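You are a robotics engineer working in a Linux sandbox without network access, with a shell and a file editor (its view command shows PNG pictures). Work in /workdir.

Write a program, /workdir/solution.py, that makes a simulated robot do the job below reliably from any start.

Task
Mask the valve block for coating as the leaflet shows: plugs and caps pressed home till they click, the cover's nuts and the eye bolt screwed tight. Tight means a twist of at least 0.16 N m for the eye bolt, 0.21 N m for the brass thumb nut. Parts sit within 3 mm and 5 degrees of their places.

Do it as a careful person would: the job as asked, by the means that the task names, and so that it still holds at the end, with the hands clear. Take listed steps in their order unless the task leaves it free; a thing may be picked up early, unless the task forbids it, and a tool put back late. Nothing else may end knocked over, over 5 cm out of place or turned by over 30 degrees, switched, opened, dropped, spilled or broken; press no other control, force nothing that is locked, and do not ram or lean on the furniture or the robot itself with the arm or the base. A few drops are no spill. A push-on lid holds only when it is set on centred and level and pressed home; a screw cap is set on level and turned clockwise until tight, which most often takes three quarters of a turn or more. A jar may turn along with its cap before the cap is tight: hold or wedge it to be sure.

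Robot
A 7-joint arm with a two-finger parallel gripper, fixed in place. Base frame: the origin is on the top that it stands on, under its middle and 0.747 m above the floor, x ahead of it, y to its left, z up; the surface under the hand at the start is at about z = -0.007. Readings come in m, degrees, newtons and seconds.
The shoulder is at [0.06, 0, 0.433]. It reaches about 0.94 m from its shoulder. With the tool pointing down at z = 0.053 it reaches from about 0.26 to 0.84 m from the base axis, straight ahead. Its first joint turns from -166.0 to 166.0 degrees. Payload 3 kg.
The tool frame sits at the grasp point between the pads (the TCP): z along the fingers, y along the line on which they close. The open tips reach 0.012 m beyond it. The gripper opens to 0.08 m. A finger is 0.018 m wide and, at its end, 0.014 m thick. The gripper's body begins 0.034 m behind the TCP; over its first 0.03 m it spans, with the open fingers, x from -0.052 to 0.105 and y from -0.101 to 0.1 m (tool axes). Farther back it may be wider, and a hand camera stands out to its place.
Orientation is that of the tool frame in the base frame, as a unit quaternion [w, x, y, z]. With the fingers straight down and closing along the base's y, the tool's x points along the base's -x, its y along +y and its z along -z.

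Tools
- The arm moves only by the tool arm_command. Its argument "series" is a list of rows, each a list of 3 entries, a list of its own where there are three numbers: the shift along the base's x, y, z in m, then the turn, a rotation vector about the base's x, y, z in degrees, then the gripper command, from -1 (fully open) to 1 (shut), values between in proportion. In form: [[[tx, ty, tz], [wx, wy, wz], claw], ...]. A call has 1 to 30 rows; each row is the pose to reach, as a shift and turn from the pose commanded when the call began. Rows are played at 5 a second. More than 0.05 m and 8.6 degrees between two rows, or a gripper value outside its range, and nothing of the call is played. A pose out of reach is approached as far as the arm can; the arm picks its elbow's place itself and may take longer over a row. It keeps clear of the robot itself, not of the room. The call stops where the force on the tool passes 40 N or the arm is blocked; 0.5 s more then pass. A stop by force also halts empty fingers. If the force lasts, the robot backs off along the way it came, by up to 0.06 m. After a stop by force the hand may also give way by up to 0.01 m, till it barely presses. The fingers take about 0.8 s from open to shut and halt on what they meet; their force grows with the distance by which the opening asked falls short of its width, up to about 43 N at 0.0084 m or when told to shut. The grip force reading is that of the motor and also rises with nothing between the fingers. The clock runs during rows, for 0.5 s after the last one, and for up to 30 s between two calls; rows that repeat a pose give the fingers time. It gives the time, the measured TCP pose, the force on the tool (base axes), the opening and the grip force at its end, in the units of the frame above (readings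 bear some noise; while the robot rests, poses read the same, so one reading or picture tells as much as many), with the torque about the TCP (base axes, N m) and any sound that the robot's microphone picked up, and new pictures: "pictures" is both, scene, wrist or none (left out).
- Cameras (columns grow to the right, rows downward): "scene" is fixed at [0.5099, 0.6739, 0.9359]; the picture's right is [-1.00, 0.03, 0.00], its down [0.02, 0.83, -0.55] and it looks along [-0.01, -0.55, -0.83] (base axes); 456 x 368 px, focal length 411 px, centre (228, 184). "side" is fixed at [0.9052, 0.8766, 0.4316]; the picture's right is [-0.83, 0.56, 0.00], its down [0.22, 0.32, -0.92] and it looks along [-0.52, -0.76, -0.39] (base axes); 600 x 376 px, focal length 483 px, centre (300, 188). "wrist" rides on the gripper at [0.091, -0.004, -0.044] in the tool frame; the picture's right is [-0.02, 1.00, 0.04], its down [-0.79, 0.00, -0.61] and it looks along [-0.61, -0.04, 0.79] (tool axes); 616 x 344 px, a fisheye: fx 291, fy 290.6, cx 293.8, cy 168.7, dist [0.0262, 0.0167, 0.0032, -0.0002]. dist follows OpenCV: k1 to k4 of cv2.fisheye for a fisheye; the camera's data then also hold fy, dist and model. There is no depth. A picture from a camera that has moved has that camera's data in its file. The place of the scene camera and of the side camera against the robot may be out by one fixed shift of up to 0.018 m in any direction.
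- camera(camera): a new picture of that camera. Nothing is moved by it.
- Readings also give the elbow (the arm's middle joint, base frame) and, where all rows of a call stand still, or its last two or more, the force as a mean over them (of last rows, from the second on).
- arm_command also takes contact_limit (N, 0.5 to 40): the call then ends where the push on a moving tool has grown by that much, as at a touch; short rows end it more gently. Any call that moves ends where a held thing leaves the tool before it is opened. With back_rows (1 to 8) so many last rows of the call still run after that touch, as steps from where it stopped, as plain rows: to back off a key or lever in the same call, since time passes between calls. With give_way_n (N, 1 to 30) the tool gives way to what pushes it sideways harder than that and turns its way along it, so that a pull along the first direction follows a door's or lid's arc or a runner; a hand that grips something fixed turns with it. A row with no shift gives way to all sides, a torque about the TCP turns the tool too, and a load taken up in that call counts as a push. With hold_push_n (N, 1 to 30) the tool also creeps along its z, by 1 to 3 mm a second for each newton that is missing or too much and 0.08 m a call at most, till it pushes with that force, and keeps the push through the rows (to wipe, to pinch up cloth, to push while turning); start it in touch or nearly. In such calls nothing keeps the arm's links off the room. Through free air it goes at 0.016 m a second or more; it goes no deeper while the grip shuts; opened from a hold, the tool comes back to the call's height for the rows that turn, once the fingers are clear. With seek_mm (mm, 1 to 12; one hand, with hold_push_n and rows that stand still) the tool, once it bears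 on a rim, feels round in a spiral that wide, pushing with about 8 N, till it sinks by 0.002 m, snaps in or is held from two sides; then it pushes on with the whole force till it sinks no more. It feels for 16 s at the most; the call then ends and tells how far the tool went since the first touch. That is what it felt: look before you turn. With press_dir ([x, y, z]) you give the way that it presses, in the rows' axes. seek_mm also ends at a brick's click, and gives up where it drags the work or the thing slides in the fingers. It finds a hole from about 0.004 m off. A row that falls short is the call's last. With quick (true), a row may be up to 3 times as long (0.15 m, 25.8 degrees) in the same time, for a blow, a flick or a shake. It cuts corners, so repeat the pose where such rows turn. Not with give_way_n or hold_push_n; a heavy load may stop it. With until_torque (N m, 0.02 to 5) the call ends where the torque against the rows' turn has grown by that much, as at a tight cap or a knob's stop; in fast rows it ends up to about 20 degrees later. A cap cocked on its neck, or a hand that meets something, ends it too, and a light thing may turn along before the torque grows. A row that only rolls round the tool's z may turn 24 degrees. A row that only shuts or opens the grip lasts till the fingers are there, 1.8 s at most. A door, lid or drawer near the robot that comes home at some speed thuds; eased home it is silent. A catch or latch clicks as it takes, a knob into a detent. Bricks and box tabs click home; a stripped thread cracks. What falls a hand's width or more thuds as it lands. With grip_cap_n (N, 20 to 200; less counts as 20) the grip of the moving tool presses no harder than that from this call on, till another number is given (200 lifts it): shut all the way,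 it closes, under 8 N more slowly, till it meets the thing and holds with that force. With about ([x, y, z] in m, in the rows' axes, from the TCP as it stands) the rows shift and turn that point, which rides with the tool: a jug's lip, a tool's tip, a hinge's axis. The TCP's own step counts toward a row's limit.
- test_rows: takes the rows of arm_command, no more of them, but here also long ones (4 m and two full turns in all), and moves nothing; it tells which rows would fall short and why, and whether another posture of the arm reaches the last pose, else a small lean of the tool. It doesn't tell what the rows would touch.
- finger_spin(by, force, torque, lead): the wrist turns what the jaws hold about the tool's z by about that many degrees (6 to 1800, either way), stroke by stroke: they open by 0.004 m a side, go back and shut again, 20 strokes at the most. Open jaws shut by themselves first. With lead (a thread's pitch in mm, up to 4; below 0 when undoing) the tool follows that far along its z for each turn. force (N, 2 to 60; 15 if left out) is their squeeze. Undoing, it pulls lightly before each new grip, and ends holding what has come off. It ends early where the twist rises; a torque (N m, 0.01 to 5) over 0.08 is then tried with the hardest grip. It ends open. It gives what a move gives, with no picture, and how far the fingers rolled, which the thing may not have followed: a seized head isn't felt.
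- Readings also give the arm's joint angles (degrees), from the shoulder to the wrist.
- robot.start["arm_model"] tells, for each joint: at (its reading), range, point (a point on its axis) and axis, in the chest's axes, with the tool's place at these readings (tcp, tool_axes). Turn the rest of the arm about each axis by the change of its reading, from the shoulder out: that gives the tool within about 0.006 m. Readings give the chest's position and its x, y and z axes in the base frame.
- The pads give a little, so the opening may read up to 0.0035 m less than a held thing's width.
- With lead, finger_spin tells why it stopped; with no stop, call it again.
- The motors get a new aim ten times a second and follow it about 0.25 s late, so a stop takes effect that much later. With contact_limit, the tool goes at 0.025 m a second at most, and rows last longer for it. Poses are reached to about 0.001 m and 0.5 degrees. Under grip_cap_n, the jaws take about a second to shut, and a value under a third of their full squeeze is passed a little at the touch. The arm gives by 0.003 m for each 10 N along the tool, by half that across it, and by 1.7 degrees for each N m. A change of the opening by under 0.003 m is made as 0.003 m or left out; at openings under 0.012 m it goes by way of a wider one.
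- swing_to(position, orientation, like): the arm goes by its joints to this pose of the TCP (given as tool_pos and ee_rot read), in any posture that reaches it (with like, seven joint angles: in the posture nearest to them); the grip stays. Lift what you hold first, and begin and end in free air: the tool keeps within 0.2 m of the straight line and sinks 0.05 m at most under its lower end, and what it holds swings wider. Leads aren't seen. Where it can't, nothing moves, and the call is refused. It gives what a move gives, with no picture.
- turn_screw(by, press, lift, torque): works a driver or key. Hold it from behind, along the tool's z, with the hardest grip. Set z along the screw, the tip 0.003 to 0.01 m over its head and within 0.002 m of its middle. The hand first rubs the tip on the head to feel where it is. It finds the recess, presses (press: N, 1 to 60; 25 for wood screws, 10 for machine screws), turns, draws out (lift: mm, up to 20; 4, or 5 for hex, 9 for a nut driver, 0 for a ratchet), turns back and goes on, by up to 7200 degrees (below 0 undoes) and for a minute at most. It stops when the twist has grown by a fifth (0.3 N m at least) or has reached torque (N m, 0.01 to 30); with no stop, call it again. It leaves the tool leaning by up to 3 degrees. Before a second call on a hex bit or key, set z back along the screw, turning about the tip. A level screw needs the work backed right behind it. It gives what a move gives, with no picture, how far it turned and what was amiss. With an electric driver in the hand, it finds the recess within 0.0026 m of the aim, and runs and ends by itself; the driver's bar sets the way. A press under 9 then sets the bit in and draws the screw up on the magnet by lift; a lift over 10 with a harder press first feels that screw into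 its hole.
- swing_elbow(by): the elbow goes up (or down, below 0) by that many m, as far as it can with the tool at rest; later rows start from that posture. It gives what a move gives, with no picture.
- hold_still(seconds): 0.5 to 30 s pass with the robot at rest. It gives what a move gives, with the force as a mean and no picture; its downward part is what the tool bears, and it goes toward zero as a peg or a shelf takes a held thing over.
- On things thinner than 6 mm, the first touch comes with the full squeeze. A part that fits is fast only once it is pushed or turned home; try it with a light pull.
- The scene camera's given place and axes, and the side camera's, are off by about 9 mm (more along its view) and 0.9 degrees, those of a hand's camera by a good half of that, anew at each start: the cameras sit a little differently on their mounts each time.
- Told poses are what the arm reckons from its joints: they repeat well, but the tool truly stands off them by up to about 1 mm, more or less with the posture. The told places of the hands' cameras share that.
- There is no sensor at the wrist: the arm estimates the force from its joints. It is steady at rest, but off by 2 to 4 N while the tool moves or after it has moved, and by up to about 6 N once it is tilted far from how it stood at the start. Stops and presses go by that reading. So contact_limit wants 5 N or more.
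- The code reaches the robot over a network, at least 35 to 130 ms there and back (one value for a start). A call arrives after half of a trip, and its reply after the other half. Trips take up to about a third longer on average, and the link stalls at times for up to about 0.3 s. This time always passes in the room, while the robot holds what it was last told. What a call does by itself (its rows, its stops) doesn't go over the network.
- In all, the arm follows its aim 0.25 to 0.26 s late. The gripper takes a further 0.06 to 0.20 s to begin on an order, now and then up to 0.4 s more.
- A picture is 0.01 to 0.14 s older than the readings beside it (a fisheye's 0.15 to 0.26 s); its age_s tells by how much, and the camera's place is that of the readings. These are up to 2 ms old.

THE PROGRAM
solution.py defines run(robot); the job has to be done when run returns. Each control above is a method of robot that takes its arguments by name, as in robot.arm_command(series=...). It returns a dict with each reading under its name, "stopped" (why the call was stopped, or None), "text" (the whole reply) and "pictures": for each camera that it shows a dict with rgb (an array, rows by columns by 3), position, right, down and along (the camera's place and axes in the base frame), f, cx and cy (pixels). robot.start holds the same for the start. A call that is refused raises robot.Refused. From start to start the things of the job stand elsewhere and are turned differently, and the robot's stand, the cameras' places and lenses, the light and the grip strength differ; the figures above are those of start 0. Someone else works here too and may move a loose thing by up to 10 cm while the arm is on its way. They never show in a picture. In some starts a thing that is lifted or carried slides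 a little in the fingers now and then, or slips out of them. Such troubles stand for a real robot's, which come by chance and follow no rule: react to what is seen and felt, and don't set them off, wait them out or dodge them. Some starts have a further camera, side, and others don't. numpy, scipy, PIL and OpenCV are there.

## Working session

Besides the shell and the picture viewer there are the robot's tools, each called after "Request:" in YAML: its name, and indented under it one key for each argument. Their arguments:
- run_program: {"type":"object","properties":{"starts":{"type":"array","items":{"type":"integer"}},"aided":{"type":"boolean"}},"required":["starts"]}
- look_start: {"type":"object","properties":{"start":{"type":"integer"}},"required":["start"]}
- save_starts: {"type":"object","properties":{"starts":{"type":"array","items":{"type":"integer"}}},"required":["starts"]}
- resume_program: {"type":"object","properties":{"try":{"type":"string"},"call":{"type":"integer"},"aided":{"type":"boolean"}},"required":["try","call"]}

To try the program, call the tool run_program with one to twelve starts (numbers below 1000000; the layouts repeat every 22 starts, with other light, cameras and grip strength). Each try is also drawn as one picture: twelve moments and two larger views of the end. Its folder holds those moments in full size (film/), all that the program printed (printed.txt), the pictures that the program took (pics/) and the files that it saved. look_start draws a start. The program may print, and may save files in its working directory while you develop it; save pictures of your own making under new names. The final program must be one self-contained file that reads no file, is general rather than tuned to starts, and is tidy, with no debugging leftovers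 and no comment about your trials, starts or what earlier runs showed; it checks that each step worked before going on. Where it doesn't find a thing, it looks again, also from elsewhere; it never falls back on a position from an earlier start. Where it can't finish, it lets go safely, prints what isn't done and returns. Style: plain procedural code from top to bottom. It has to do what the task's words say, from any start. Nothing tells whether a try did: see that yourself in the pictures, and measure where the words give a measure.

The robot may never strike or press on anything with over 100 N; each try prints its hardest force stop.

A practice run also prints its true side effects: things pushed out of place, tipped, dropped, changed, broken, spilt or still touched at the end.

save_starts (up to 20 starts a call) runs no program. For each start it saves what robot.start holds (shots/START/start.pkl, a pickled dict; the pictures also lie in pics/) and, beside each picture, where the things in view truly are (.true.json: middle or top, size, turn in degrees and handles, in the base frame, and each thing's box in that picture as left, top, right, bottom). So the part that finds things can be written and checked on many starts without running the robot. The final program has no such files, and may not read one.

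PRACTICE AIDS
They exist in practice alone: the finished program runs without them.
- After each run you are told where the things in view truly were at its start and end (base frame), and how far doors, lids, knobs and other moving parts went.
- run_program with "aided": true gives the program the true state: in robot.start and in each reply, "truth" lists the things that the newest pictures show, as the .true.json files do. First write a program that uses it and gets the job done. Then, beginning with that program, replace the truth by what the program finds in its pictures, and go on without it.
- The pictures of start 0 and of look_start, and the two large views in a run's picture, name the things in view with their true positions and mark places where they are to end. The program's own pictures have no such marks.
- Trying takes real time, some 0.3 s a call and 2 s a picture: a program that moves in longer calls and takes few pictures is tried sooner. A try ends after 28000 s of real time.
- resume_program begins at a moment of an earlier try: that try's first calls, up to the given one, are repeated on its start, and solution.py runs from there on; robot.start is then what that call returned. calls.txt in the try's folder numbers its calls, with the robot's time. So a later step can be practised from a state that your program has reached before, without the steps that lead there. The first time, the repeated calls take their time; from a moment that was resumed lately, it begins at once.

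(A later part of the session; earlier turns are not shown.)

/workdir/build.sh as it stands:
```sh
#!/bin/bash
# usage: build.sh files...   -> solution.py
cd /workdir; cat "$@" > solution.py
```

Request:
run_program:
  starts: [214,215,216,217,218,219,220,221,222,223,224,225]

```text
start 214: the program ran to its end; ended at 2044 s after 1229 calls; force stops 3, the hardest at 40 N; side effects: none; picture: runs/059_start214/film.png
truly, at the start (base frame, m): flange cover middle [0.465, 0.032, 0.004], turned 141.0 degrees; red masking plug middle [0.359, 0.184, 0.01], turned -84.0 degrees; red masking plug middle [0.455, 0.588, 0.01], turned 7.0 degrees; blue masking plug middle [0.557, 0.561, 0.006], turned -125.0 degrees; blue masking plug middle [0.397, 0.206, 0.006], turned -8.0 degrees; blue masking plug middle [0.337, 0.244, 0.006], turned 80.0 degrees; green masking plug middle [0.221, 0.423, 0.005], turned -143.0 degrees; green masking plug middle [0.378, 0.543, 0.005], turned 150.0 degrees; yellow stud cap middle [0.226, 0.049, 0.005], turned -90.0 degrees; yellow stud cap middle [0.576, 0.248, 0.005], turned 15.0 degrees; yellow stud cap middle [0.447, 0.237, 0.005], turned -162.0 degrees; yellow stud cap middle [0.568, 0.357, 0.005], turned 165.0 degrees; brass thumb nut middle [0.333, 0.007, 0.006], turned -94.0 degrees; brass thumb nut middle [0.519, 0.185, 0.006], turned 111.0 degrees; eye bolt middle [0.469, 0.339, 0.005], turned 12.0 degrees; plug holder middle [0.458, 0.452, 0.044], turned 16.0 degrees
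truly, at the end (base frame, m): flange cover middle [0.191, 0.237, 0.048], turned -134.0 degrees; red masking plug middle [0.342, 0.39, 0.042], turned -77.0 degrees; red masking plug middle [0.295, 0.342, 0.042], turned -176.0 degrees; blue masking plug middle [0.347, 0.338, 0.042], turned -101.0 degrees; blue masking plug middle [0.271, 0.318, 0.042], turned -56.0 degrees; blue masking plug middle [0.266, 0.37, 0.042], turned -33.0 degrees; green masking plug middle [0.318, 0.366, 0.042], turned -25.0 degrees; green masking plug middle [0.323, 0.314, 0.042], turned 43.0 degrees; yellow stud cap middle [0.301, 0.289, 0.05], turned 59.0 degrees; yellow stud cap middle [0.312, 0.419, 0.05], turned -3.0 degrees; yellow stud cap middle [0.241, 0.347, 0.05], turned -26.0 degrees; yellow stud cap middle [0.372, 0.361, 0.051], turned -24.0 degrees; brass thumb nut middle [0.167, 0.262, 0.064], turned -141.0 degrees; brass thumb nut middle [0.218, 0.212, 0.064], turned 89.0 degrees; eye bolt middle [0.238, 0.289, 0.051], turned -174.0 degrees; valve block middle [0.262, 0.308, 0.032], turned 46.0 degrees

start 215: the program ran to its end; ended at 1594 s after 990 calls; force stops 0; side effects: none; picture: runs/059_start215/film.png
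truly, at the start (base frame, m): flange cover middle [0.225, 0.298, 0.007], turned 125.0 degrees; red masking plug middle [0.794, 0.148, 0.013], turned 92.0 degrees; red masking plug middle [0.497, 0.093, 0.013], turned -135.0 degrees; blue masking plug middle [0.751, 0.092, 0.009], turned -68.0 degrees; blue masking plug middle [0.601, 0.032, 0.009], turned -79.0 degrees; blue masking plug middle [0.436, 0.131, 0.009], turned 74.0 degrees; green masking plug middle [0.592, 0.346, 0.008], turned 38.0 degrees; green masking plug middle [0.823, 0.337, 0.008], turned 49.0 degrees; yellow stud cap middle [0.367, 0.015, 0.008], turned 164.0 degrees; yellow stud cap middle [0.349, 0.098, 0.008], turned 89.0 degrees; yellow stud cap middle [0.636, 0.136, 0.008], turned -152.0 degrees; yellow stud cap middle [0.582, 0.144, 0.008], turned 51.0 degrees; brass thumb nut middle [0.267, 0.227, 0.009], turned 100.0 degrees; brass thumb nut middle [0.587, 0.098, 0.009], turned 141.0 degrees; eye bolt middle [0.84, 0.065, 0.008], turned -149.0 degrees
truly, at the end (base frame, m): flange cover middle [0.341, 0.222, 0.052], turned 6.0 degrees; red masking plug middle [0.49, 0.237, 0.046], turned -35.0 degrees; red masking plug middle [0.559, 0.244, 0.046], turned -24.0 degrees; blue masking plug middle [0.529, 0.2, 0.046], turned -91.0 degrees; blue masking plug middle [0.456, 0.233, 0.046], turned -81.0 degrees; blue masking plug middle [0.486, 0.277, 0.046], turned 149.0 degrees; green masking plug middle [0.525, 0.241, 0.046], turned -95.0 degrees; green masking plug middle [0.495, 0.197, 0.046], turned 12.0 degrees; yellow stud cap middle [0.555, 0.287, 0.054], turned 9.0 degrees; yellow stud cap middle [0.461, 0.191, 0.054], turned 173.0 degrees; yellow stud cap middle [0.564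, 0.202, 0.054], turned -162.0 degrees; yellow stud cap middle [0.451, 0.276, 0.054], turned -10.0 degrees; brass thumb nut middle [0.337, 0.257, 0.068], turned -119.0 degrees; brass thumb nut middle [0.345, 0.184, 0.068], turned 64.0 degrees; eye bolt middle [0.411, 0.233, 0.055], turned 149.0 degrees; valve block middle [0.442, 0.232, 0.036], turned 6.0 degrees
Trying again, since the nut is not seen to stand in its place.
Trying again, since the eye bolt no longer lies as it did.

start 216: the program ran to its end; ended at 1928 s after 1204 calls; force stops 0; side effects: none; picture: runs/059_start216/film.png
truly, at the start (base frame, m): flange cover middle [0.053, 0.48, 0.0], turned 88.0 degrees; red masking plug middle [0.614, 0.356, 0.006], turned -160.0 degrees; red masking plug middle [0.645, 0.146, 0.006], turned -133.0 degrees; blue masking plug middle [0.791, 0.093, 0.003], turned -90.0 degrees; blue masking plug middle [0.586, 0.099, 0.003], turned -71.0 degrees; blue masking plug middle [0.798, 0.144, 0.003], turned 62.0 degrees; green masking plug middle [0.846, 0.256, 0.001], turned 56.0 degrees; green masking plug middle [0.661, 0.062, 0.001], turned -143.0 degrees; yellow stud cap middle [0.146, 0.423, 0.002], turned 35.0 degrees; yellow stud cap middle [0.698, 0.139, 0.002], turned 146.0 degrees; yellow stud cap middle [0.313, 0.013, 0.002], turned -55.0 degrees; yellow stud cap middle [0.459, 0.08, 0.002], turned 47.0 degrees; brass thumb nut middle [0.687, 0.321, 0.002], turned -126.0 degrees; brass thumb nut middle [0.35, 0.076, 0.002], turned -44.0 degrees; eye bolt middle [0.519, 0.149, 0.001], turned 43.0 degrees; valve block middle [0.381, 0.281, 0.027], turned 33.0 degrees
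truly, at the end (base frame, m): flange cover middle [0.297, 0.229, 0.042], turned 32.0 degrees; red masking plug middle [0.415, 0.304, 0.037], turned -47.0 degrees; red masking plug middle [0.469, 0.338, 0.037], turned -47.0 degrees; blue masking plug middle [0.462, 0.289, 0.037], turned 7.0 degrees; blue masking plug middle [0.388, 0.287, 0.037], turned -70.0 degrees; blue masking plug middle [0.395, 0.336, 0.037], turned 52.0 degrees; green masking plug middle [0.442, 0.321, 0.037], turned 44.0 degrees; green masking plug middle [0.435, 0.272, 0.037], turned 21.0 degrees; yellow stud cap middle [0.448, 0.372, 0.044], turned -93.0 degrees; yellow stud cap middle [0.409, 0.254, 0.044], turned 24.0 degrees; yellow stud cap middle [0.367, 0.32, 0.044], turned 70.0 degrees; yellow stud cap middle [0.49, 0.305, 0.044], turned 21.0 degrees; brass thumb nut middle [0.28, 0.258, 0.057], turned -76.0 degrees; brass thumb nut middle [0.316, 0.201, 0.057], turned 23.0 degrees; eye bolt middle [0.351, 0.268, 0.045], turned -24.0 degrees; valve block middle [0.377, 0.28, 0.027], turned 32.0 degrees
Trying again, since the red is not between the fingers.
Trying again, since the cap does not go onto its stud.
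Trying again, since the cap does not go onto its stud.

start 217: the program ran to its end; ended at 1829 s after 1128 calls; force stops 0; side effects: none; picture: runs/059_start217/film.png
truly, at the start (base frame, m): flange cover middle [0.102, 0.51, 0.006], turned -71.0 degrees; red masking plug middle [0.389, -0.131, 0.013], turned -92.0 degrees; red masking plug middle [0.607, -0.074, 0.013], turned 113.0 degrees; blue masking plug middle [0.633, -0.273, 0.009], turned 17.0 degrees; blue masking plug middle [0.336, -0.159, 0.009], turned -17.0 degrees; blue masking plug middle [0.562, -0.26, 0.009], turned -144.0 degrees; green masking plug middle [0.697, -0.201, 0.007], turned 39.0 degrees; green masking plug middle [0.452, -0.128, 0.007], turned 60.0 degrees; yellow stud cap middle [0.243, -0.007, 0.007], turned 74.0 degrees; yellow stud cap middle [0.283, 0.221, 0.007], turned 72.0 degrees; yellow stud cap middle [0.39, 0.306, 0.007], turned 174.0 degrees; yellow stud cap middle [0.656, -0.322, 0.007], turned -89.0 degrees; brass thumb nut middle [0.523, -0.387, 0.009], turned -15.0 degrees; brass thumb nut middle [0.434, -0.265, 0.009], turned 72.0 degrees; eye bolt middle [0.392, -0.24, 0.007], turned 121.0 degrees; leaflet middle [0.656, 0.18, 0.142], turned -46.0 degrees
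truly, at the end (base frame, m): flange cover middle [0.326, 0.14, 0.053], turned 150.0 degrees; red masking plug middle [0.519, 0.023, 0.046], turned -21.0 degrees; red masking plug middle [0.459, 0.06, 0.046], turned -2.0 degrees; blue masking plug middle [0.467, 0.006, 0.046], turned 6.0 degrees; blue masking plug middle [0.48, 0.095, 0.046], turned -34.0 degrees; blue masking plug middle [0.428, 0.078, 0.046], turned 77.0 degrees; green masking plug middle [0.437, 0.024, 0.046], turned -27.0 degrees; green masking plug middle [0.489, 0.041, 0.046], turned -3.0 degrees; yellow stud cap middle [0.451, 0.115, 0.055], turned -132.0 degrees; yellow stud cap middle [0.406, 0.041, 0.056], turned -153.0 degrees; yellow stud cap middle [0.542, 0.06, 0.055], turned 115.0 degrees; yellow stud cap middle [0.496, -0.015, 0.055], turned -136.0 degrees; brass thumb nut middle [0.307, 0.108, 0.069], turned 95.0 degrees; brass thumb nut middle [0.346, 0.172, 0.069], turned -55.0 degrees; eye bolt middle [0.391, 0.105, 0.056], turned 175.0 degrees; valve block middle [0.416, 0.086, 0.036], turned -31.0 degrees
Trying again, since a swing ended short: the held thing left the tool; the commanded pose is now the measured one.
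Trying again, since a swing ended short: the held thing left the tool; the commanded pose is now the measured one.

start 218: the program ran to its end; ended at 1941 s after 1162 calls; force stops 0; side effects: none; picture: runs/059_start218/film.png
truly, at the start (base frame, m): flange cover middle [0.486, 0.608, 0.001], turned -77.0 degrees; red masking plug middle [0.226, 0.235, 0.007], turned 74.0 degrees; red masking plug middle [0.286, 0.244, 0.007], turned 37.0 degrees; blue masking plug middle [0.56, 0.467, 0.004], turned 32.0 degrees; blue masking plug middle [0.313, 0.485, 0.004], turned 52.0 degrees; blue masking plug middle [0.015, 0.438, 0.004], turned -128.0 degrees; green masking plug middle [0.373, 0.521, 0.002], turned -159.0 degrees; green masking plug middle [0.463, 0.497, 0.002], turned -14.0 degrees; yellow stud cap middle [0.237, 0.539, 0.002], turned -53.0 degrees; yellow stud cap middle [0.703, 0.508, 0.002], turned 175.0 degrees; yellow stud cap middle [0.545, 0.562, 0.002], turned -122.0 degrees; yellow stud cap middle [0.194, 0.167, 0.002], turned 82.0 degrees; brass thumb nut middle [0.057, 0.404, 0.003], turned -14.0 degrees; brass thumb nut middle [0.05, 0.271, 0.003], turned -178.0 degrees; eye bolt middle [0.293, 0.414, 0.002], turned -168.0 degrees; leaflet middle [0.622, 0.107, 0.118], turned -166.0 degrees
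truly, at the end (base frame, m): flange cover middle [0.554, 0.281, 0.043], turned 162.0 degrees; red masking plug middle [0.362, 0.341, 0.037], turned 52.0 degrees; red masking plug middle [0.423, 0.322, 0.037], turned 160.0 degrees; blue masking plug middle [0.411, 0.286, 0.037], turned 61.0 degrees; blue masking plug middle [0.453, 0.312, 0.037], turned -90.0 degrees; blue masking plug middle [0.404, 0.367, 0.037], turned 45.0 degrees; green masking plug middle [0.434, 0.357, 0.037], turned 2.0 degrees; green masking plug middle [0.392, 0.331, 0.037], turned 157.0 degrees; yellow stud cap middle [0.464, 0.349, 0.045], turned -60.0 degrees; yellow stud cap middle [0.441, 0.275, 0.045], turned -81.0 degrees; yellow stud cap middle [0.351, 0.303, 0.045], turned -172.0 degrees; yellow stud cap middle [0.374, 0.378, 0.045], turned -50.0 degrees; brass thumb nut middle [0.564, 0.312, 0.057], turned -115.0 degrees; brass thumb nut middle [0.544, 0.248, 0.057], turned 85.0 degrees; eye bolt middle [0.491, 0.296, 0.045], turned 16.0 degrees; valve block middle [0.465, 0.308, 0.028], turned 163.0 degrees
Trying again, since the red no longer lies as it did.
Trying again, since no cap is to be made out where one was seen.

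start 219: the program ran to its end; ended at 2031 s after 1187 calls; force stops 0; side effects: none; picture: runs/059_start219/film.png
truly, at the start (base frame, m): flange cover middle [0.069, 0.454, 0.001], turned -73.0 degrees; red masking plug middle [0.844, 0.162, 0.007], turned 4.0 degrees; red masking plug middle [0.78, 0.274, 0.007], turned 124.0 degrees; blue masking plug middle [0.564, 0.066, 0.003], turned -31.0 degrees; blue masking plug middle [0.826, 0.011, 0.003], turned -25.0 degrees; blue masking plug middle [0.732, -0.036, 0.003], turned -154.0 degrees; green masking plug middle [0.584, 0.02, 0.002], turned 166.0 degrees; green masking plug middle [0.699, 0.081, 0.002], turned 130.0 degrees; yellow stud cap middle [0.251, 0.284, 0.002], turned -140.0 degrees; yellow stud cap middle [0.853, 0.234, 0.002], turned -131.0 degrees; yellow stud cap middle [0.275, 0.126, 0.002], turned -7.0 degrees; yellow stud cap middle [0.476, -0.024, 0.002], turned -17.0 degrees; brass thumb nut middle [0.448, 0.025, 0.003], turned 70.0 degrees; brass thumb nut middle [0.367, 0.084, 0.003], turned 153.0 degrees; eye bolt middle [0.889, 0.073, 0.002], turned 43.0 degrees; valve block middle [0.453, 0.202, 0.028], turned 6.0 degrees
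truly, at the end (base frame, m): flange cover middle [0.354, 0.191, 0.043], turned -173.0 degrees; red masking plug middle [0.555, 0.213, 0.037], turned 2.0 degrees; red masking plug middle [0.492, 0.206, 0.037], turned -65.0 degrees; blue masking plug middle [0.46, 0.203, 0.037], turned 137.0 degrees; blue masking plug middle [0.488, 0.243, 0.037], turned 3.0 degrees; blue masking plug middle [0.528, 0.172, 0.037], turned -95.0 degrees; green masking plug middle [0.496, 0.169, 0.037], turned 13.0 degrees; green masking plug middle [0.524, 0.21, 0.037], turned 19.0 degrees; yellow stud cap middle [0.551, 0.252, 0.044], turned 151.0 degrees; yellow stud cap middle [0.56, 0.174, 0.044], turned 37.0 degrees; yellow stud cap middle [0.465, 0.163, 0.044], turned -6.0 degrees; yellow stud cap middle [0.456, 0.242, 0.044], turned 8.0 degrees; brass thumb nut middle [0.358, 0.157, 0.057], turned 13.0 degrees; brass thumb nut middle [0.35, 0.224, 0.057], turned 96.0 degrees; eye bolt middle [0.419, 0.202, 0.045], turned 168.0 degrees; valve block middle [0.447, 0.201, 0.028], turned 6.0 degrees
Trying again, since no nut is to be made out where one was seen.
Trying again, since the hand could not rise: stopped in row 4: the held thing left the tool; the commanded pose is now the measured one.

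start 220: the program ran to its end; ended at 1938 s after 1155 calls; force stops 0; side effects: none; picture: runs/059_start220/film.png
truly, at the start (base frame, m): flange cover middle [0.372, 0.278, -0.001], turned -148.0 degrees; red masking plug middle [0.263, 0.058, 0.006], turned -105.0 degrees; red masking plug middle [0.301, 0.184, 0.006], turned -90.0 degrees; blue masking plug middle [0.396, -0.001, 0.002], turned -71.0 degrees; blue masking plug middle [0.535, -0.034, 0.002], turned 147.0 degrees; blue masking plug middle [0.257, -0.032, 0.002], turned 137.0 degrees; green masking plug middle [0.401, -0.2, 0.001], turned -160.0 degrees; green masking plug middle [0.237, -0.189, 0.0], turned -33.0 degrees; yellow stud cap middle [0.352, -0.276, 0.001], turned -134.0 degrees; yellow stud cap middle [0.814, 0.333, 0.001], turned 55.0 degrees; yellow stud cap middle [0.497, 0.243, 0.001], turned 54.0 degrees; yellow stud cap middle [0.478, 0.362, 0.001], turned 35.0 degrees; brass thumb nut middle [0.381, 0.076, 0.002], turned 30.0 degrees; brass thumb nut middle [0.197, -0.25, 0.002], turned 51.0 degrees; eye bolt middle [0.473, -0.091, 0.001], turned 8.0 degrees; valve block middle [0.551, 0.147, 0.027], turned -120.0 degrees
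truly, at the end (base frame, m): flange cover middle [0.598, 0.23, 0.043], turned -120.0 degrees; red masking plug middle [0.494, 0.049, 0.037], turned 1.0 degrees; red masking plug middle [0.527, 0.106, 0.037], turned 11.0 degrees; blue masking plug middle [0.544, 0.134, 0.037], turned 4.0 degrees; blue masking plug middle [0.477, 0.097, 0.037], turned 123.0 degrees; blue masking plug middle [0.561, 0.087, 0.037], turned -90.0 degrees; green masking plug middle [0.494, 0.125, 0.037], turned -127.0 degrees; green masking plug middle [0.511, 0.078, 0.037], turned -79.0 degrees; yellow stud cap middle [0.459, 0.069, 0.044], turned -104.0 degrees; yellow stud cap middle [0.529, 0.029, 0.044], turned -150.0 degrees; yellow stud cap middle [0.579, 0.114, 0.044], turned -102.0 degrees; yellow stud cap middle [0.509, 0.155, 0.044], turned -76.0 degrees; brass thumb nut middle [0.629, 0.212, 0.057], turned 105.0 degrees; brass thumb nut middle [0.569, 0.247, 0.057], turned -169.0 degrees; eye bolt middle [0.568, 0.169, 0.045], turned -163.0 degrees; valve block middle [0.55, 0.146, 0.027], turned -120.0 degrees
Trying again, since the eye bolt no longer lies as it did.

start 221: the program ran to its end; ended at 1835 s after 1113 calls; force stops 1, the hardest at 46 N; side effects: none; picture: runs/059_start221/film.png
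truly, at the start (base frame, m): flange cover middle [0.098, 0.496, 0.006], turned 69.0 degrees; red masking plug middle [0.751, 0.274, 0.012], turned -57.0 degrees; red masking plug middle [0.482, 0.154, 0.012], turned 90.0 degrees; blue masking plug middle [0.787, 0.069, 0.008], turned 148.0 degrees; blue masking plug middle [0.604, 0.096, 0.009], turned 27.0 degrees; blue masking plug middle [0.547, 0.062, 0.008], turned -37.0 degrees; green masking plug middle [0.749, 0.067, 0.007], turned -20.0 degrees; green masking plug middle [0.528, 0.13, 0.007], turned -70.0 degrees; yellow stud cap middle [0.32, 0.029, 0.007], turned -126.0 degrees; yellow stud cap middle [0.724, 0.107, 0.007], turned 46.0 degrees; yellow stud cap middle [0.471, 0.058, 0.007], turned 127.0 degrees; yellow stud cap middle [0.065, 0.264, 0.007], turned -101.0 degrees; brass thumb nut middle [0.296, 0.185, 0.008], turned 160.0 degrees; brass thumb nut middle [-0.007, 0.277, 0.008], turned -9.0 degrees; eye bolt middle [0.693, 0.321, 0.007], turned -177.0 degrees; valve block middle [0.329, 0.31, 0.035], turned 5.0 degrees
truly, at the end (base frame, m): flange cover middle [0.226, 0.298, 0.052], turned 6.0 degrees; red masking plug middle [0.377, 0.314, 0.045], turned 20.0 degrees; red masking plug middle [0.446, 0.321, 0.045], turned 8.0 degrees; blue masking plug middle [0.415, 0.276, 0.045], turned 4.0 degrees; blue masking plug middle [0.373, 0.355, 0.045], turned 8.0 degrees; blue masking plug middle [0.342, 0.31, 0.045], turned 130.0 degrees; green masking plug middle [0.411, 0.317, 0.045], turned -13.0 degrees; green masking plug middle [0.381, 0.273, 0.045], turned 10.0 degrees; yellow stud cap middle [0.338, 0.353, 0.054], turned -26.0 degrees; yellow stud cap middle [0.451, 0.278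, 0.055], turned -56.0 degrees; yellow stud cap middle [0.346, 0.267, 0.054], turned 38.0 degrees; yellow stud cap middle [0.442, 0.363, 0.054], turned -10.0 degrees; brass thumb nut middle [0.229, 0.262, 0.067], turned -89.0 degrees; brass thumb nut middle [0.222, 0.336, 0.067], turned 105.0 degrees; eye bolt middle [0.297, 0.31, 0.054], turned 61.0 degrees; valve block middle [0.328, 0.309, 0.035], turned 6.0 degrees

start 222: the program ran to its end; ended at 1843 s after 1137 calls; force stops 1, the hardest at 40 N; side effects: none; picture: runs/059_start222/film.png
truly, at the start (base frame, m): flange cover middle [0.287, -0.007, -0.002], turned -30.0 degrees; red masking plug middle [0.498, -0.478, 0.004], turned 132.0 degrees; red masking plug middle [0.53, -0.553, 0.004], turned 13.0 degrees; blue masking plug middle [0.641, -0.575, 0.0], turned 6.0 degrees; blue masking plug middle [0.695, -0.403, 0.0], turned 25.0 degrees; blue masking plug middle [0.619, -0.388, 0.0], turned 139.0 degrees; green masking plug middle [0.4, -0.329, -0.001], turned -42.0 degrees; green masking plug middle [0.542, -0.618, -0.001], turned 135.0 degrees; yellow stud cap middle [0.266, -0.196, -0.001], turned -102.0 degrees; yellow stud cap middle [0.289, -0.341, -0.001], turned 68.0 degrees; yellow stud cap middle [0.138, -0.178, -0.001], turned 80.0 degrees; yellow stud cap middle [0.595, -0.573, -0.001], turned -80.0 degrees; brass thumb nut middle [0.296, -0.232, 0.0], turned 151.0 degrees; brass thumb nut middle [0.657, -0.508, 0.0], turned -144.0 degrees; eye bolt middle [0.317, -0.42, -0.001], turned -30.0 degrees; leaflet middle [0.694, -0.078, 0.134], turned -47.0 degrees
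truly, at the end (base frame, m): flange cover middle [0.368, -0.139, 0.041], turned 143.0 degrees; red masking plug middle [0.537, -0.265, 0.035], turned -1.0 degrees; red masking plug middle [0.484, -0.225, 0.035], turned -96.0 degrees; blue masking plug middle [0.507, -0.194, 0.035], turned -17.0 degrees; blue masking plug middle [0.457, -0.205, 0.035], turned 177.0 degrees; blue masking plug middle [0.487, -0.276, 0.035], turned -167.0 degrees; green masking plug middle [0.51, -0.245, 0.035], turned -74.0 degrees; green masking plug middle [0.46, -0.256, 0.035], turned -47.0 degrees; yellow stud cap middle [0.433, -0.238, 0.043], turned 125.0 degrees; yellow stud cap middle [0.482, -0.172, 0.043], turned 121.0 degrees; yellow stud cap middle [0.561, -0.232, 0.043], turned -118.0 degrees; yellow stud cap middle [0.512, -0.297, 0.043], turned 148.0 degrees; brass thumb nut middle [0.347, -0.166, 0.056], turned 6.0 degrees; brass thumb nut middle [0.389, -0.11, 0.056], turned 173.0 degrees; eye bolt middle [0.425, -0.176, 0.044], turned 84.0 degrees; valve block middle [0.446, -0.197, 0.026], turned -37.0 degrees

start 223: the program ran to its end; ended at 1983 s after 1242 calls; force stops 2, the hardest at 42 N; side effects: none; picture: runs/059_start223/film.png
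truly, at the start (base frame, m): flange cover middle [0.413, 0.329, -0.001], turned 84.0 degrees; red masking plug middle [0.46, -0.387, 0.006], turned 141.0 degrees; red masking plug middle [0.271, -0.367, 0.006], turned -123.0 degrees; blue masking plug middle [0.139, -0.274, 0.002], turned 171.0 degrees; blue masking plug middle [0.221, -0.43, 0.002], turned -111.0 degrees; blue masking plug middle [0.407, -0.335, 0.002], turned -15.0 degrees; green masking plug middle [0.408, -0.536, 0.0], turned 161.0 degrees; green masking plug middle [0.27, -0.105, 0.0], turned 143.0 degrees; yellow stud cap middle [0.329, 0.104, 0.0], turned -122.0 degrees; yellow stud cap middle [0.224, 0.115, 0.0], turned -152.0 degrees; yellow stud cap middle [0.478, -0.44, 0.0], turned -135.0 degrees; yellow stud cap middle [0.161, -0.08, 0.0], turned 29.0 degrees; brass thumb nut middle [0.226, -0.254, 0.001], turned -119.0 degrees; brass thumb nut middle [0.174, -0.119, 0.001], turned -131.0 degrees; eye bolt middle [0.25, -0.53, 0.0], turned -72.0 degrees; leaflet middle [0.586, -0.07, 0.135], turned -83.0 degrees
truly, at the end (base frame, m): flange cover middle [0.35, 0.013, 0.046], turned -86.0 degrees; red masking plug middle [0.366, -0.21, 0.039], turned -50.0 degrees; red masking plug middle [0.361, -0.139, 0.039], turned -100.0 degrees; blue masking plug middle [0.359, -0.104, 0.039], turned -143.0 degrees; blue masking plug middle [0.403, -0.137, 0.039], turned -97.0 degrees; blue masking plug middle [0.322, -0.177, 0.039], turned -177.0 degrees; green masking plug middle [0.32, -0.142, 0.039], turned -173.0 degrees; green masking plug middle [0.363, -0.175, 0.039], turned 180.0 degrees; yellow stud cap middle [0.315, -0.108, 0.049], turned 123.0 degrees; yellow stud cap middle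 [0.41, -0.207, 0.049], turned -160.0 degrees; yellow stud cap middle [0.322, -0.213, 0.047], turned 121.0 degrees; yellow stud cap middle [0.402, -0.101, 0.047], turned 114.0 degrees; brass thumb nut middle [0.388, 0.016, 0.061], turned 102.0 degrees; brass thumb nut middle [0.314, 0.011, 0.061], turned 133.0 degrees; eye bolt middle [0.36, -0.059, 0.048], turned -12.0 degrees; valve block middle [0.358, -0.09, 0.029], turned -86.0 degrees
Trying again, since the hand could not rise: stopped in row 4: the held thing left the tool; the commanded pose is now the measured one.
While freeing the hand: the holes of the block are not to be seen.
Trying again, since a swing ended short: the held thing left the tool; the commanded pose is now the measured one.

start 224: the program ran to its end; ended at 1967 s after 1148 calls; force stops 10, the hardest at 53 N; side effects: none; picture: runs/059_start224/film.png
truly, at the start (base frame, m): flange cover middle [0.151, 0.466, 0.002], turned -60.0 degrees; red masking plug middle [0.652, -0.117, 0.008], turned -24.0 degrees; red masking plug middle [0.494, -0.146, 0.008], turned 116.0 degrees; blue masking plug middle [0.36, -0.079, 0.005], turned -43.0 degrees; blue masking plug middle [0.703, 0.034, 0.005], turned 93.0 degrees; blue masking plug middle [0.578, -0.072, 0.005], turned -93.0 degrees; green masking plug middle [0.596, 0.122, 0.003], turned 16.0 degrees; green masking plug middle [0.23, 0.144, 0.003], turned -128.0 degrees; yellow stud cap middle [0.232, 0.068, 0.003], turned 152.0 degrees; yellow stud cap middle [0.715, -0.127, 0.003], turned 2.0 degrees; yellow stud cap middle [0.291, 0.051, 0.003], turned -61.0 degrees; yellow stud cap middle [0.155, 0.222, 0.003], turned 37.0 degrees; brass thumb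 nut middle [0.071, 0.325, 0.004], turned 79.0 degrees; brass thumb nut middle [0.594, -0.13, 0.004], turned -92.0 degrees; eye bolt middle [0.385, -0.003, 0.003], turned -163.0 degrees; valve block middle [0.315, 0.221, 0.029], turned -44.0 degrees
truly, at the end (base frame, m): flange cover middle [0.262, 0.295, 0.045], turned -48.0 degrees; red masking plug middle [0.4, 0.144, 0.039], turned 44.0 degrees; red masking plug middle [0.356, 0.192, 0.039], turned -18.0 degrees; blue masking plug middle [0.35, 0.142, 0.039], turned 31.0 degrees; blue masking plug middle [0.384, 0.217, 0.039], turned 2.0 degrees; blue masking plug middle [0.335, 0.216, 0.039], turned 91.0 degrees; green masking plug middle [0.378, 0.168, 0.039], turned 23.0 degrees; green masking plug middle [0.328, 0.166, 0.039], turned -62.0 degrees; yellow stud cap middle [0.364, 0.242, 0.046], turned 160.0 degrees; yellow stud cap middle [0.429, 0.171, 0.048], turned -148.0 degrees; yellow stud cap middle [0.305, 0.189, 0.046], turned -59.0 degrees; yellow stud cap middle [0.37, 0.117, 0.046], turned 118.0 degrees; brass thumb nut middle [0.237, 0.273, 0.059], turned -6.0 degrees; brass thumb nut middle [0.287, 0.319, 0.059], turned -51.0 degrees; eye bolt middle [0.309, 0.249, 0.047], turned -164.0 degrees; valve block middle [0.326, 0.225, 0.029], turned -48.0 degrees

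start 225: the program ran to its end; ended at 1800 s after 1094 calls; force stops 1, the hardest at 40 N; side effects: none; picture: runs/059_start225/film.png
truly, at the start (base frame, m): flange cover middle [0.13, 0.399, 0.001], turned -35.0 degrees; red masking plug middle [0.41, -0.144, 0.007], turned 58.0 degrees; red masking plug middle [0.333, -0.098, 0.007], turned 123.0 degrees; blue masking plug middle [0.371, -0.222, 0.003], turned 153.0 degrees; blue masking plug middle [0.648, -0.11, 0.003], turned 111.0 degrees; blue masking plug middle [0.56, -0.089, 0.003], turned -23.0 degrees; green masking plug middle [0.7, -0.266, 0.002], turned -148.0 degrees; green masking plug middle [0.261, -0.016, 0.002], turned -132.0 degrees; yellow stud cap middle [0.369, -0.078, 0.002], turned 110.0 degrees; yellow stud cap middle [0.27, 0.053, 0.002], turned 135.0 degrees; yellow stud cap middle [0.255, 0.114, 0.002], turned 27.0 degrees; yellow stud cap middle [0.483, -0.201, 0.002], turned -66.0 degrees; brass thumb nut middle [0.353, 0.299, 0.003], turned 42.0 degrees; brass thumb nut middle [0.359, -0.348, 0.003], turned -94.0 degrees; eye bolt middle [0.678, -0.326, 0.002], turned 173.0 degrees; leaflet middle [0.582, 0.202, 0.12], turned -49.0 degrees
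truly, at the end (base frame, m): flange cover middle [0.346, 0.101, 0.043], turned -41.0 degrees; red masking plug middle [0.452, 0.01, 0.037], turned 41.0 degrees; red masking plug middle [0.5, -0.032, 0.037], turned -17.0 degrees; blue masking plug middle [0.428, 0.031, 0.037], turned 91.0 degrees; blue masking plug middle [0.477, 0.038, 0.037], turned -29.0 degrees; blue masking plug middle [0.452, -0.04, 0.037], turned -44.0 degrees; green masking plug middle [0.476, -0.011, 0.037], turned -22.0 degrees; green masking plug middle [0.427, -0.019, 0.037], turned -30.0 degrees; yellow stud cap middle [0.454, 0.061, 0.045], turned 135.0 degrees; yellow stud cap middle [0.402, 0.001, 0.045], turned -155.0 degrees; yellow stud cap middle [0.526, -0.002, 0.045], turned -96.0 degrees; yellow stud cap middle [0.475, -0.062, 0.045], turned 168.0 degrees; brass thumb nut middle [0.324, 0.075, 0.058], turned 139.0 degrees; brass thumb nut middle [0.369, 0.127, 0.058], turned 130.0 degrees; eye bolt middle [0.399, 0.061, 0.045], turned 44.0 degrees; valve block middle [0.418, 0.039, 0.028], turned -41.0 degrees
```

```bash
cd /workdir; awk '{print $4}' runs/059_start224/calls.txt | sort | uniq -c; grep -v "swing_to$\|hold_still$\|camera$\|arm_command$" runs/059_start224/calls.txt | cut -c1-200 | head -40; cat F.sh
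```

```text
    505 arm_command
    159 camera
      4 finger_spin
    159 hold_still
    321 swing_to
928 1528.6 s finger_spin
935 1551.6 s finger_spin
1017 1703.3 s finger_spin
1024 1726.2 s finger_spin
#!/bin/bash
# F.sh run: the calls at which the count of force stops grew
for d in /workdir/runs/$1_start*; do awk -v d=$(basename $d) '{ if (match($0,/stops so far: [0-9]+/)) { n=substr($0,RSTART+14,RLENGTH-14); if (n!=last) print d, "L"NR, $0; last=n } }' $d/log.txt; done | sed "s/'//g; s/, / /g; s/stops so far.*N //" | cut -c1-190
```

View /workdir/runs/059_start224/film.png

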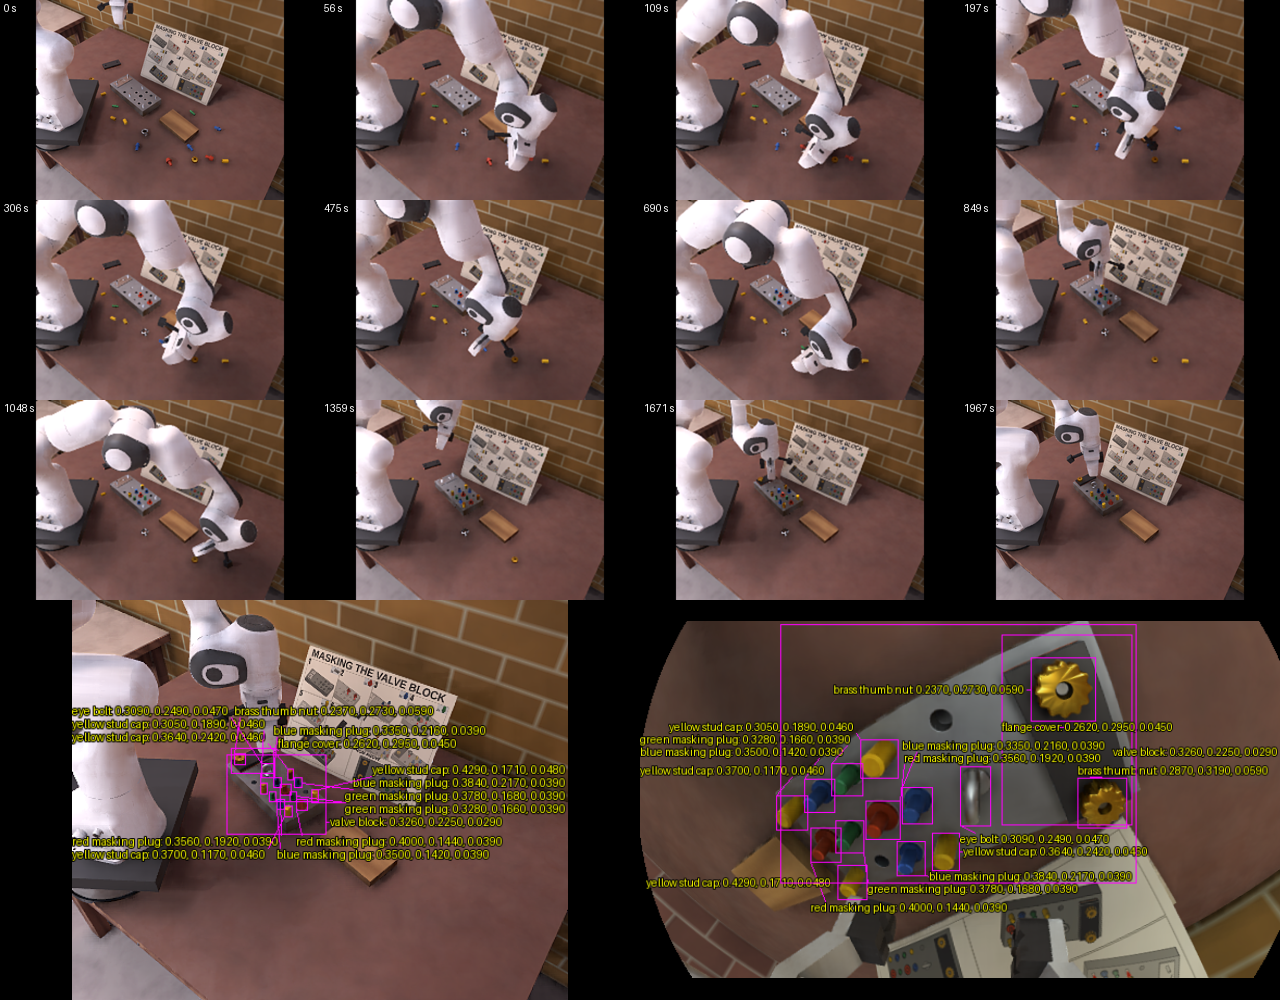

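```bash
cd /workdir && sed -n 93,175p src/n_fasten.py; cat src/lz_draw.py
```

```text
            raise Trouble(f'the hand met something beside the {part.kind}')


def stroke(job, part, way, angle):
    """Turns a part clockwise in one grip, by up to an angle, or till the twist is well over that of a
    tight one. Gives the reason if it was stopped, and the opening before and after."""
    is_nut = part.kind == 'nut'
    wind_back(job, part, way, way.sweep / 2 if is_nut else max(way.sweep / 2 - 90, 10))
    start, ahead = way.rolled, min(free_roll(job, way, job.q, 1), angle)
    before = set_fingers(job, 0, 200 if is_nut else 20)['opening']
    if before < 0.004:
        part.seat = None
    if part.seat is None or ahead < 5:
        raise Trouble(f'the fingers get no hold to turn the {part.kind}')
    stopped = roll(job, way, ahead, THREAD_PITCH * ahead / 360, until_torque=(3 if is_nut else 2) * TIGHT[part.kind])
    after = job.opening
    set_fingers(job, way.opening)
    part.turned += way.rolled - start
    part.T = part.T @ pose(turn('z', start - way.rolled))
    return stopped, before, after


def wind(job, part, way, angle):
    """Turns a nut by an angle, stroke by stroke, or till a stroke is stopped."""
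    goal, stopped = part.turned + angle, None
    while part.turned < goal - 5 and not stopped:
        stopped = stroke(job, part, way, max(goal - part.turned, 45))[0]


def bears_twist(job, part, way):
    """Whether a nut withstands the twist at which it counts as tight."""
    wind_back(job, part, way, 35)
    start = bearing(job.aim[:, 0])
    reply = call(job, 'finger_spin', by=35, force=60, torque=TIGHT[part.kind], lead=1000 * THREAD_PITCH)
    job.aim = job.tool
    way.rolled += wrapped(start - bearing(job.aim[:, 0]))
    return 'torque' in str(reply['stopped'])


def tighten_nut(job, part, way):
    """Runs a nut down till it has twice borne the twist. Brisk strokes, in which the fingers slip
    over it, draw it tighter than that."""
    wind(job, part, way, 5.7 * 360 - part.turned)
    proofs = 0
    for _ in range(14):
        wind(job, part, way, 120)
        if proofs == 2:
            return True
        proofs += bears_twist(job, part, way)
    return False


def tighten_eye_bolt(job, part, way):
    """Turns the eye bolt till the twist ends a stroke, and its ring stands so fast that it pries the fingers apart."""
    thickness, angle = np.inf, 180
    for _ in range(45):
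        stopped, before, after = stroke(job, part, way, angle)
        thickness = min(thickness, before, after)
        pried = after > thickness + 0.0006
        if (pried and 'torque' in str(stopped)) or after > thickness + 0.002:
            return True
        angle = 25 if pried else 180
    return False


def screw_home(job, part):
    way = way_to_screw(job, part)
    travel(job, way.above, way.q)
    set_fingers(job, way.opening)
    if part.kind == 'nut' and not part.turned:
        check_standing(job, look(job), part)
    approach(job, way.T)
    tight = tighten_nut(job, part, way) if part.kind == 'nut' else tighten_eye_bolt(job, part, way)
    rise(job)
    if not tight:
        raise Trouble(f'the {part.kind} does not come tight')
    if part.turned < 4 * 360:
        raise Trouble(f'the {part.kind} binds before it is down')


# ---------------------------------------------------------------- sliding the block and the holder

PUSH_GAP = 0.004


def stand_gap(job, block, places):
    """How far places in the block's frame are from under the robot's stand."""
    return plate_gap(to_base(block, job.size * np.array(places)))


def room_to_work(job, block):
    """The room, up to 0.022 m, that the stand leaves the hand as it turns over the studs or holds the cover."""
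    return min(stand_gap(job, block, STUD_PLACES) - 0.04, stand_gap(job, block, (-0.2, 0, 0)), 0.022)


def displacement(job, block):
    """How far the block is from its first place, as a share of what is allowed."""
    change = inverse(job.first_block) @ block
    return max(length(change[:3, 3]) / 0.05, abs(bearing(change[:, 0])) / 30)


def block_holds(job):
    """Yields where the TCP can take the block along and in which direction, both in the block's frame,
    and whether it grips there. It grips a bare stud, or pushes on a side of the block or the fastened cover."""
    for seat in job.seats:
        if seat.kind in ('cap', 'nut') and all(part.seat is not seat for part in job.parts):
            for direction in circle(1, 24):
                yield job.size * np.r_[seat.at[:2], 0.022], direction, True
    for outward in circle(1, 4):
        yield outward * (job.size * BLOCK / 2 + PUSH_GAP + 0.009) + UP * 0.005, -outward, False
    if not job.seats:
        yield np.array([job.size * FLANGE[1][0] + PUSH_GAP + 0.009, 0, 0.02]), np.array([-1, 0, 0]), False


def block_moves(job, merit):
    """Yields the ways to slide the block that raise its merit."""
    skin = to_local(job.block, box_skin(block_body(job), 0.04))
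    loose = np.reshape([part.at for part in job.parts if not on_block(job, part.at)], (-1, 3))
    for (at, direction, grips), far in product(block_holds(job), np.arange(0.01, 0.125, 0.01)):
        lever, by = at * [1, 1, 0], far * direction
        R = turn_by(np.degrees(np.cross(lever, by)) / (lever @ lever + (BLOCK[0] / 2) ** 2))
        after = job.block @ pose(R, lever + by - R @ lever)
        if all(box_distance(solid, to_base(after, skin)).min() > 0.008 for solid in (job.leaflet, job.holder)):
            jostled = np.all(np.abs(to_local(after, loose)) < job.size * BLOCK / 2 + 0.02, 1).sum()
            gain = merit(after) - merit(job.block) - 0.15 * far - 0.005 * jostled
            if gain > 0:
                yield Record(gain=gain, at=to_base(job.block, at), grips=grips, after=after,
                             by=job.block[:3, :3] @ (by if grips else by + PUSH_GAP * direction))


def drag(job, way, by, grips):
    """Takes a large thing along over the bench, in a grip or ahead of the open fingers."""
    set_fingers(job, way.opening)
    travel(job, way.above, way.q)
    approach(job, way.T)
    set_fingers(job, 0 if grips else way.opening)
    move(job, shifted(way.T, by), 0.004)
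    set_fingers(job, way.opening)
    move(job, shifted(job.tool, -0.003 * unit(by)))
    rise(job)


def nudge_holder(job, part):
    """Slides the holder a little away from a part that it towers over, once at most; gives whether it did."""
    holder, by = job.holder, 0.03 * unit((job.holder.T[:3, 3] - part.at) * [1, 1, 0])
    if job.nudged or holder.half[2] < 0.03 or box_distance(holder, part.at) > 0.09:
        return False
    top = to_base(holder.T, UP * (holder.half[2] - 0.006))
    way = first(from_overhead(job, None, pose(tool_turn(bearing(holder.T[:, 0]) + np.array([0, 180]), 0), top), 0.055))
    job.nudged = way is not None and all(box_distance(solid, box_skin(holder, 0.02) + by).min() > 0.005
                                         for solid in (block_body(job), job.leaflet, *STAND))
    if job.nudged:
        drag(job, way, by, True)
        holder.T = shifted(holder.T, by)
    return job.nudged


def draw_block(job, merit):
    """Slides the block to where its merit, a function of its pose that counts in metres, is highest."""
    turned, pitch = (v.ravel() for v in np.meshgrid(np.arange(0, 360, 15.0), [0, -20, -40]))
    solids = STAND + [padded(job.leaflet, 0.015), job.holder]
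    for plan in sorted(block_moves(job, merit), key=lambda plan: -plan.gain)[:40]:
        holds = pose(tool_turn(bearing(plan.by) + turned, pitch), plan.at)
        usable = hand_gaps(job, solids, shifted(holds, plan.by), [0.028] * len(holds)) > 0.004
        usable &= plan.grips | (turned % 180 == 0)
        costs = np.abs(wrapped(turned + 90, 180)) / 45 - pitch / 40
        way = first(from_overhead(job, None, holds[usable], 0.028, costs[usable]))
        if way:
            drag(job, way, plan.by, plan.grips)
            place_block(job, plan.after)
            return check_block(job)
    raise Trouble('the block cannot be slid to a better place')


def put_block_back(job):
    """Draws the block back towards its first place, but not so far that its parts meet the stand."""
    def merit(block):
        return min(0.05 * (1 - displacement(job, block)), stand_gap(job, block, STUD_PLACES) - 0.016)

    for _ in range(4):
        if displacement(job, job.block) > 0.9:
            draw_block(job, merit)
    if displacement(job, job.block) > 1:
        raise Trouble('the block is not back in its place')
```

```bash
cd /workdir && cat dev_tail.py | head -70; ./build.sh src/*.py dev_tail.py
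```

```text
# ---- dev harness
import pickle,time,copy,sys,os
np.set_printoptions(precision=4,suppress=True,linewidth=200)
class Logged:
    def __init__(s,robot,n=0):
        s.r=robot; s.start=robot.start; s.Refused=robot.Refused; s.n=n; s.f=open('log.txt','w',buffering=1); s.last=None; s.t=0
    def __getattr__(s,name):
        def f(**a):
            b={k:v for k,v in a.items() if k not in('series','position','orientation','like')}
            if 'series' in a: b['rows']=(len(a['series']),np.round(np.array(a['series'][-1][0])*1000,1).tolist(),round(float(length(a['series'][-1][1])),1),round(a['series'][-1][2],2))
            try: r=getattr(s.r,name)(**a)
            except s.Refused as e:
                print('REFUSED',name,b,e,file=s.f); raise
            assert s.t<4500 and s.n<6000
            s.n+=1; s.last=r; s.t=r.get('time_s',s.t)
            if name=='camera': return r
            extra=[l for l in r['text'].split('\n') if l.split(':')[0] not in('time_s','tool_pos','ee_rot','wrist_force','mean force','wrist_torque','opening','gripper_force','joint angles','elbow','chest position','chest axes',"joints allow a turn about the tool's z of")]
            if name=='hold_still' and not extra: return r
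            if 'like' in a: b=dict(q=np.round(r['joint angles']).astype(int).tolist(),dq=int(np.abs(np.array(a['like'])-r['joint angles']).max()),err=round(1000*float(length(np.array(a['position'])-r['tool_pos'])),1))
            print(s.n,r['time_s'],name[:5],b,r['tool_pos'],'F',r['wrist_force'],'M',r['wrist_torque'][2],'o',r['opening'],r['gripper_force'],*extra,file=s.f)
            return r
        return f
def say(job,*a): print('   #',*a,file=job.robot.f)
def checkpoint(job,**more):
    r=job.robot; job.robot=None
    pickle.dump((job,more),open(f'ck_{r.n}.pkl','wb')); job.robot=r; say(job,'checkpoint',r.n)
class Unp(pickle.Unpickler):
    def find_class(s,m,n): return Record if n in('Record','SimpleNamespace') else super().find_class(m,n)
import types
Record.__reduce__=lambda s:(types.SimpleNamespace,(),vars(s))
def restore(robot,path):
    job,more=Unp(open('/workdir/runs/'+path,'rb')).load(); job.robot=Logged(robot,int(path.split('_')[-1][:-4])); take_readings(job,robot.start); job.deadline=job.time+900; return job,more
def true_near(job,at):
    r=job.robot.camera(camera='wrist'); T=r.get('truth') or []
    T=T['things'] if isinstance(T,dict) else T
    if T:
        t=min((t for t in T if t['size'][0]<.11),key=lambda t:length(np.array(t['centre'])-at)); say(job,'TRUE',t['name'],t['centre'],'tilt',t.get('tilt'),'yaw',t.get('yaw'),'blk',(to_local(job.block,t['centre'])*1000).round(1)); return t
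def spy(name,show):
    f=globals()[name]
    def g(job,*a,**k):
        try: r=f(job,*a,**k)
        except Trouble as e:
            if not getattr(e,'said',0): say(job,'TROUBLE in',name,e); e.said=1
            raise
        t=show(job,r,*a)
        if t is not None: say(job,name,*t)
        return r
    globals()[name]=g
R3=lambda v:np.round(v,3).tolist()
spy('likeliest',lambda j,r,v,*a:(len(v),r[2],round(r[0],2),'tilt',round(tilt_of(r[1])),R3(middle_of(j,r[2],r[1]))))
spy('mouth_darkness',lambda j,r,v,T,e:(round(r,2),'angle',round(angle_between(to_local(T,v.T[:3,3]),UP)),'call',j.robot.n))
spy('refit',lambda j,r,*a:(r[0] and round(r[0],2),np.round(r[1]*[1000,1000,1],1)))
for n in ('search',): spy(n,lambda j,r,*a:())
spy('set_in',lambda j,r,*a:(r,))
def slim(v): return dict(vars(v),rgb=np.uint8(v.rgb),log=None,free=v.free>.5)
spy('by_its_holes',lambda j,r,v,k,T:(r is not None and ((r-T)[:2,3]*1000).round(1),))
for n in ('press_home','screw_home','bring_to_seat','free_the_hand','check_standing','find_part'): spy(n,lambda j,r,*a:None)
def truth_of(job,at):
    T=job.robot.last.get('truth') or []
    T=T['things'] if isinstance(T,dict) else T
    T=[t for t in T if t['size'][0]<.11]
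    return min(T,key=lambda t:length(np.array(t['centre'])-at)) if T else None
def load_err(job):
    e=middle_of(job,job.held.kind,job.tool@job.in_hand); t=truth_of(job,e)
    return ('err',((t['centre']-e)@turn('z',bearing(job.tool[:,0]))*1000).round(1),t['tilt']) if t else ()
spy('cap_slide',lambda j,r:(round(r*1000,1),*load_err(j),j.opening,j.squeeze,'call',j.robot.n))
_fn=fit_next
def fit_next(job):
    checkpoint(job); say(job,'=====',job.seats[0].kind,job.robot.n,job.robot.t,time.strftime('%H:%M'))
```

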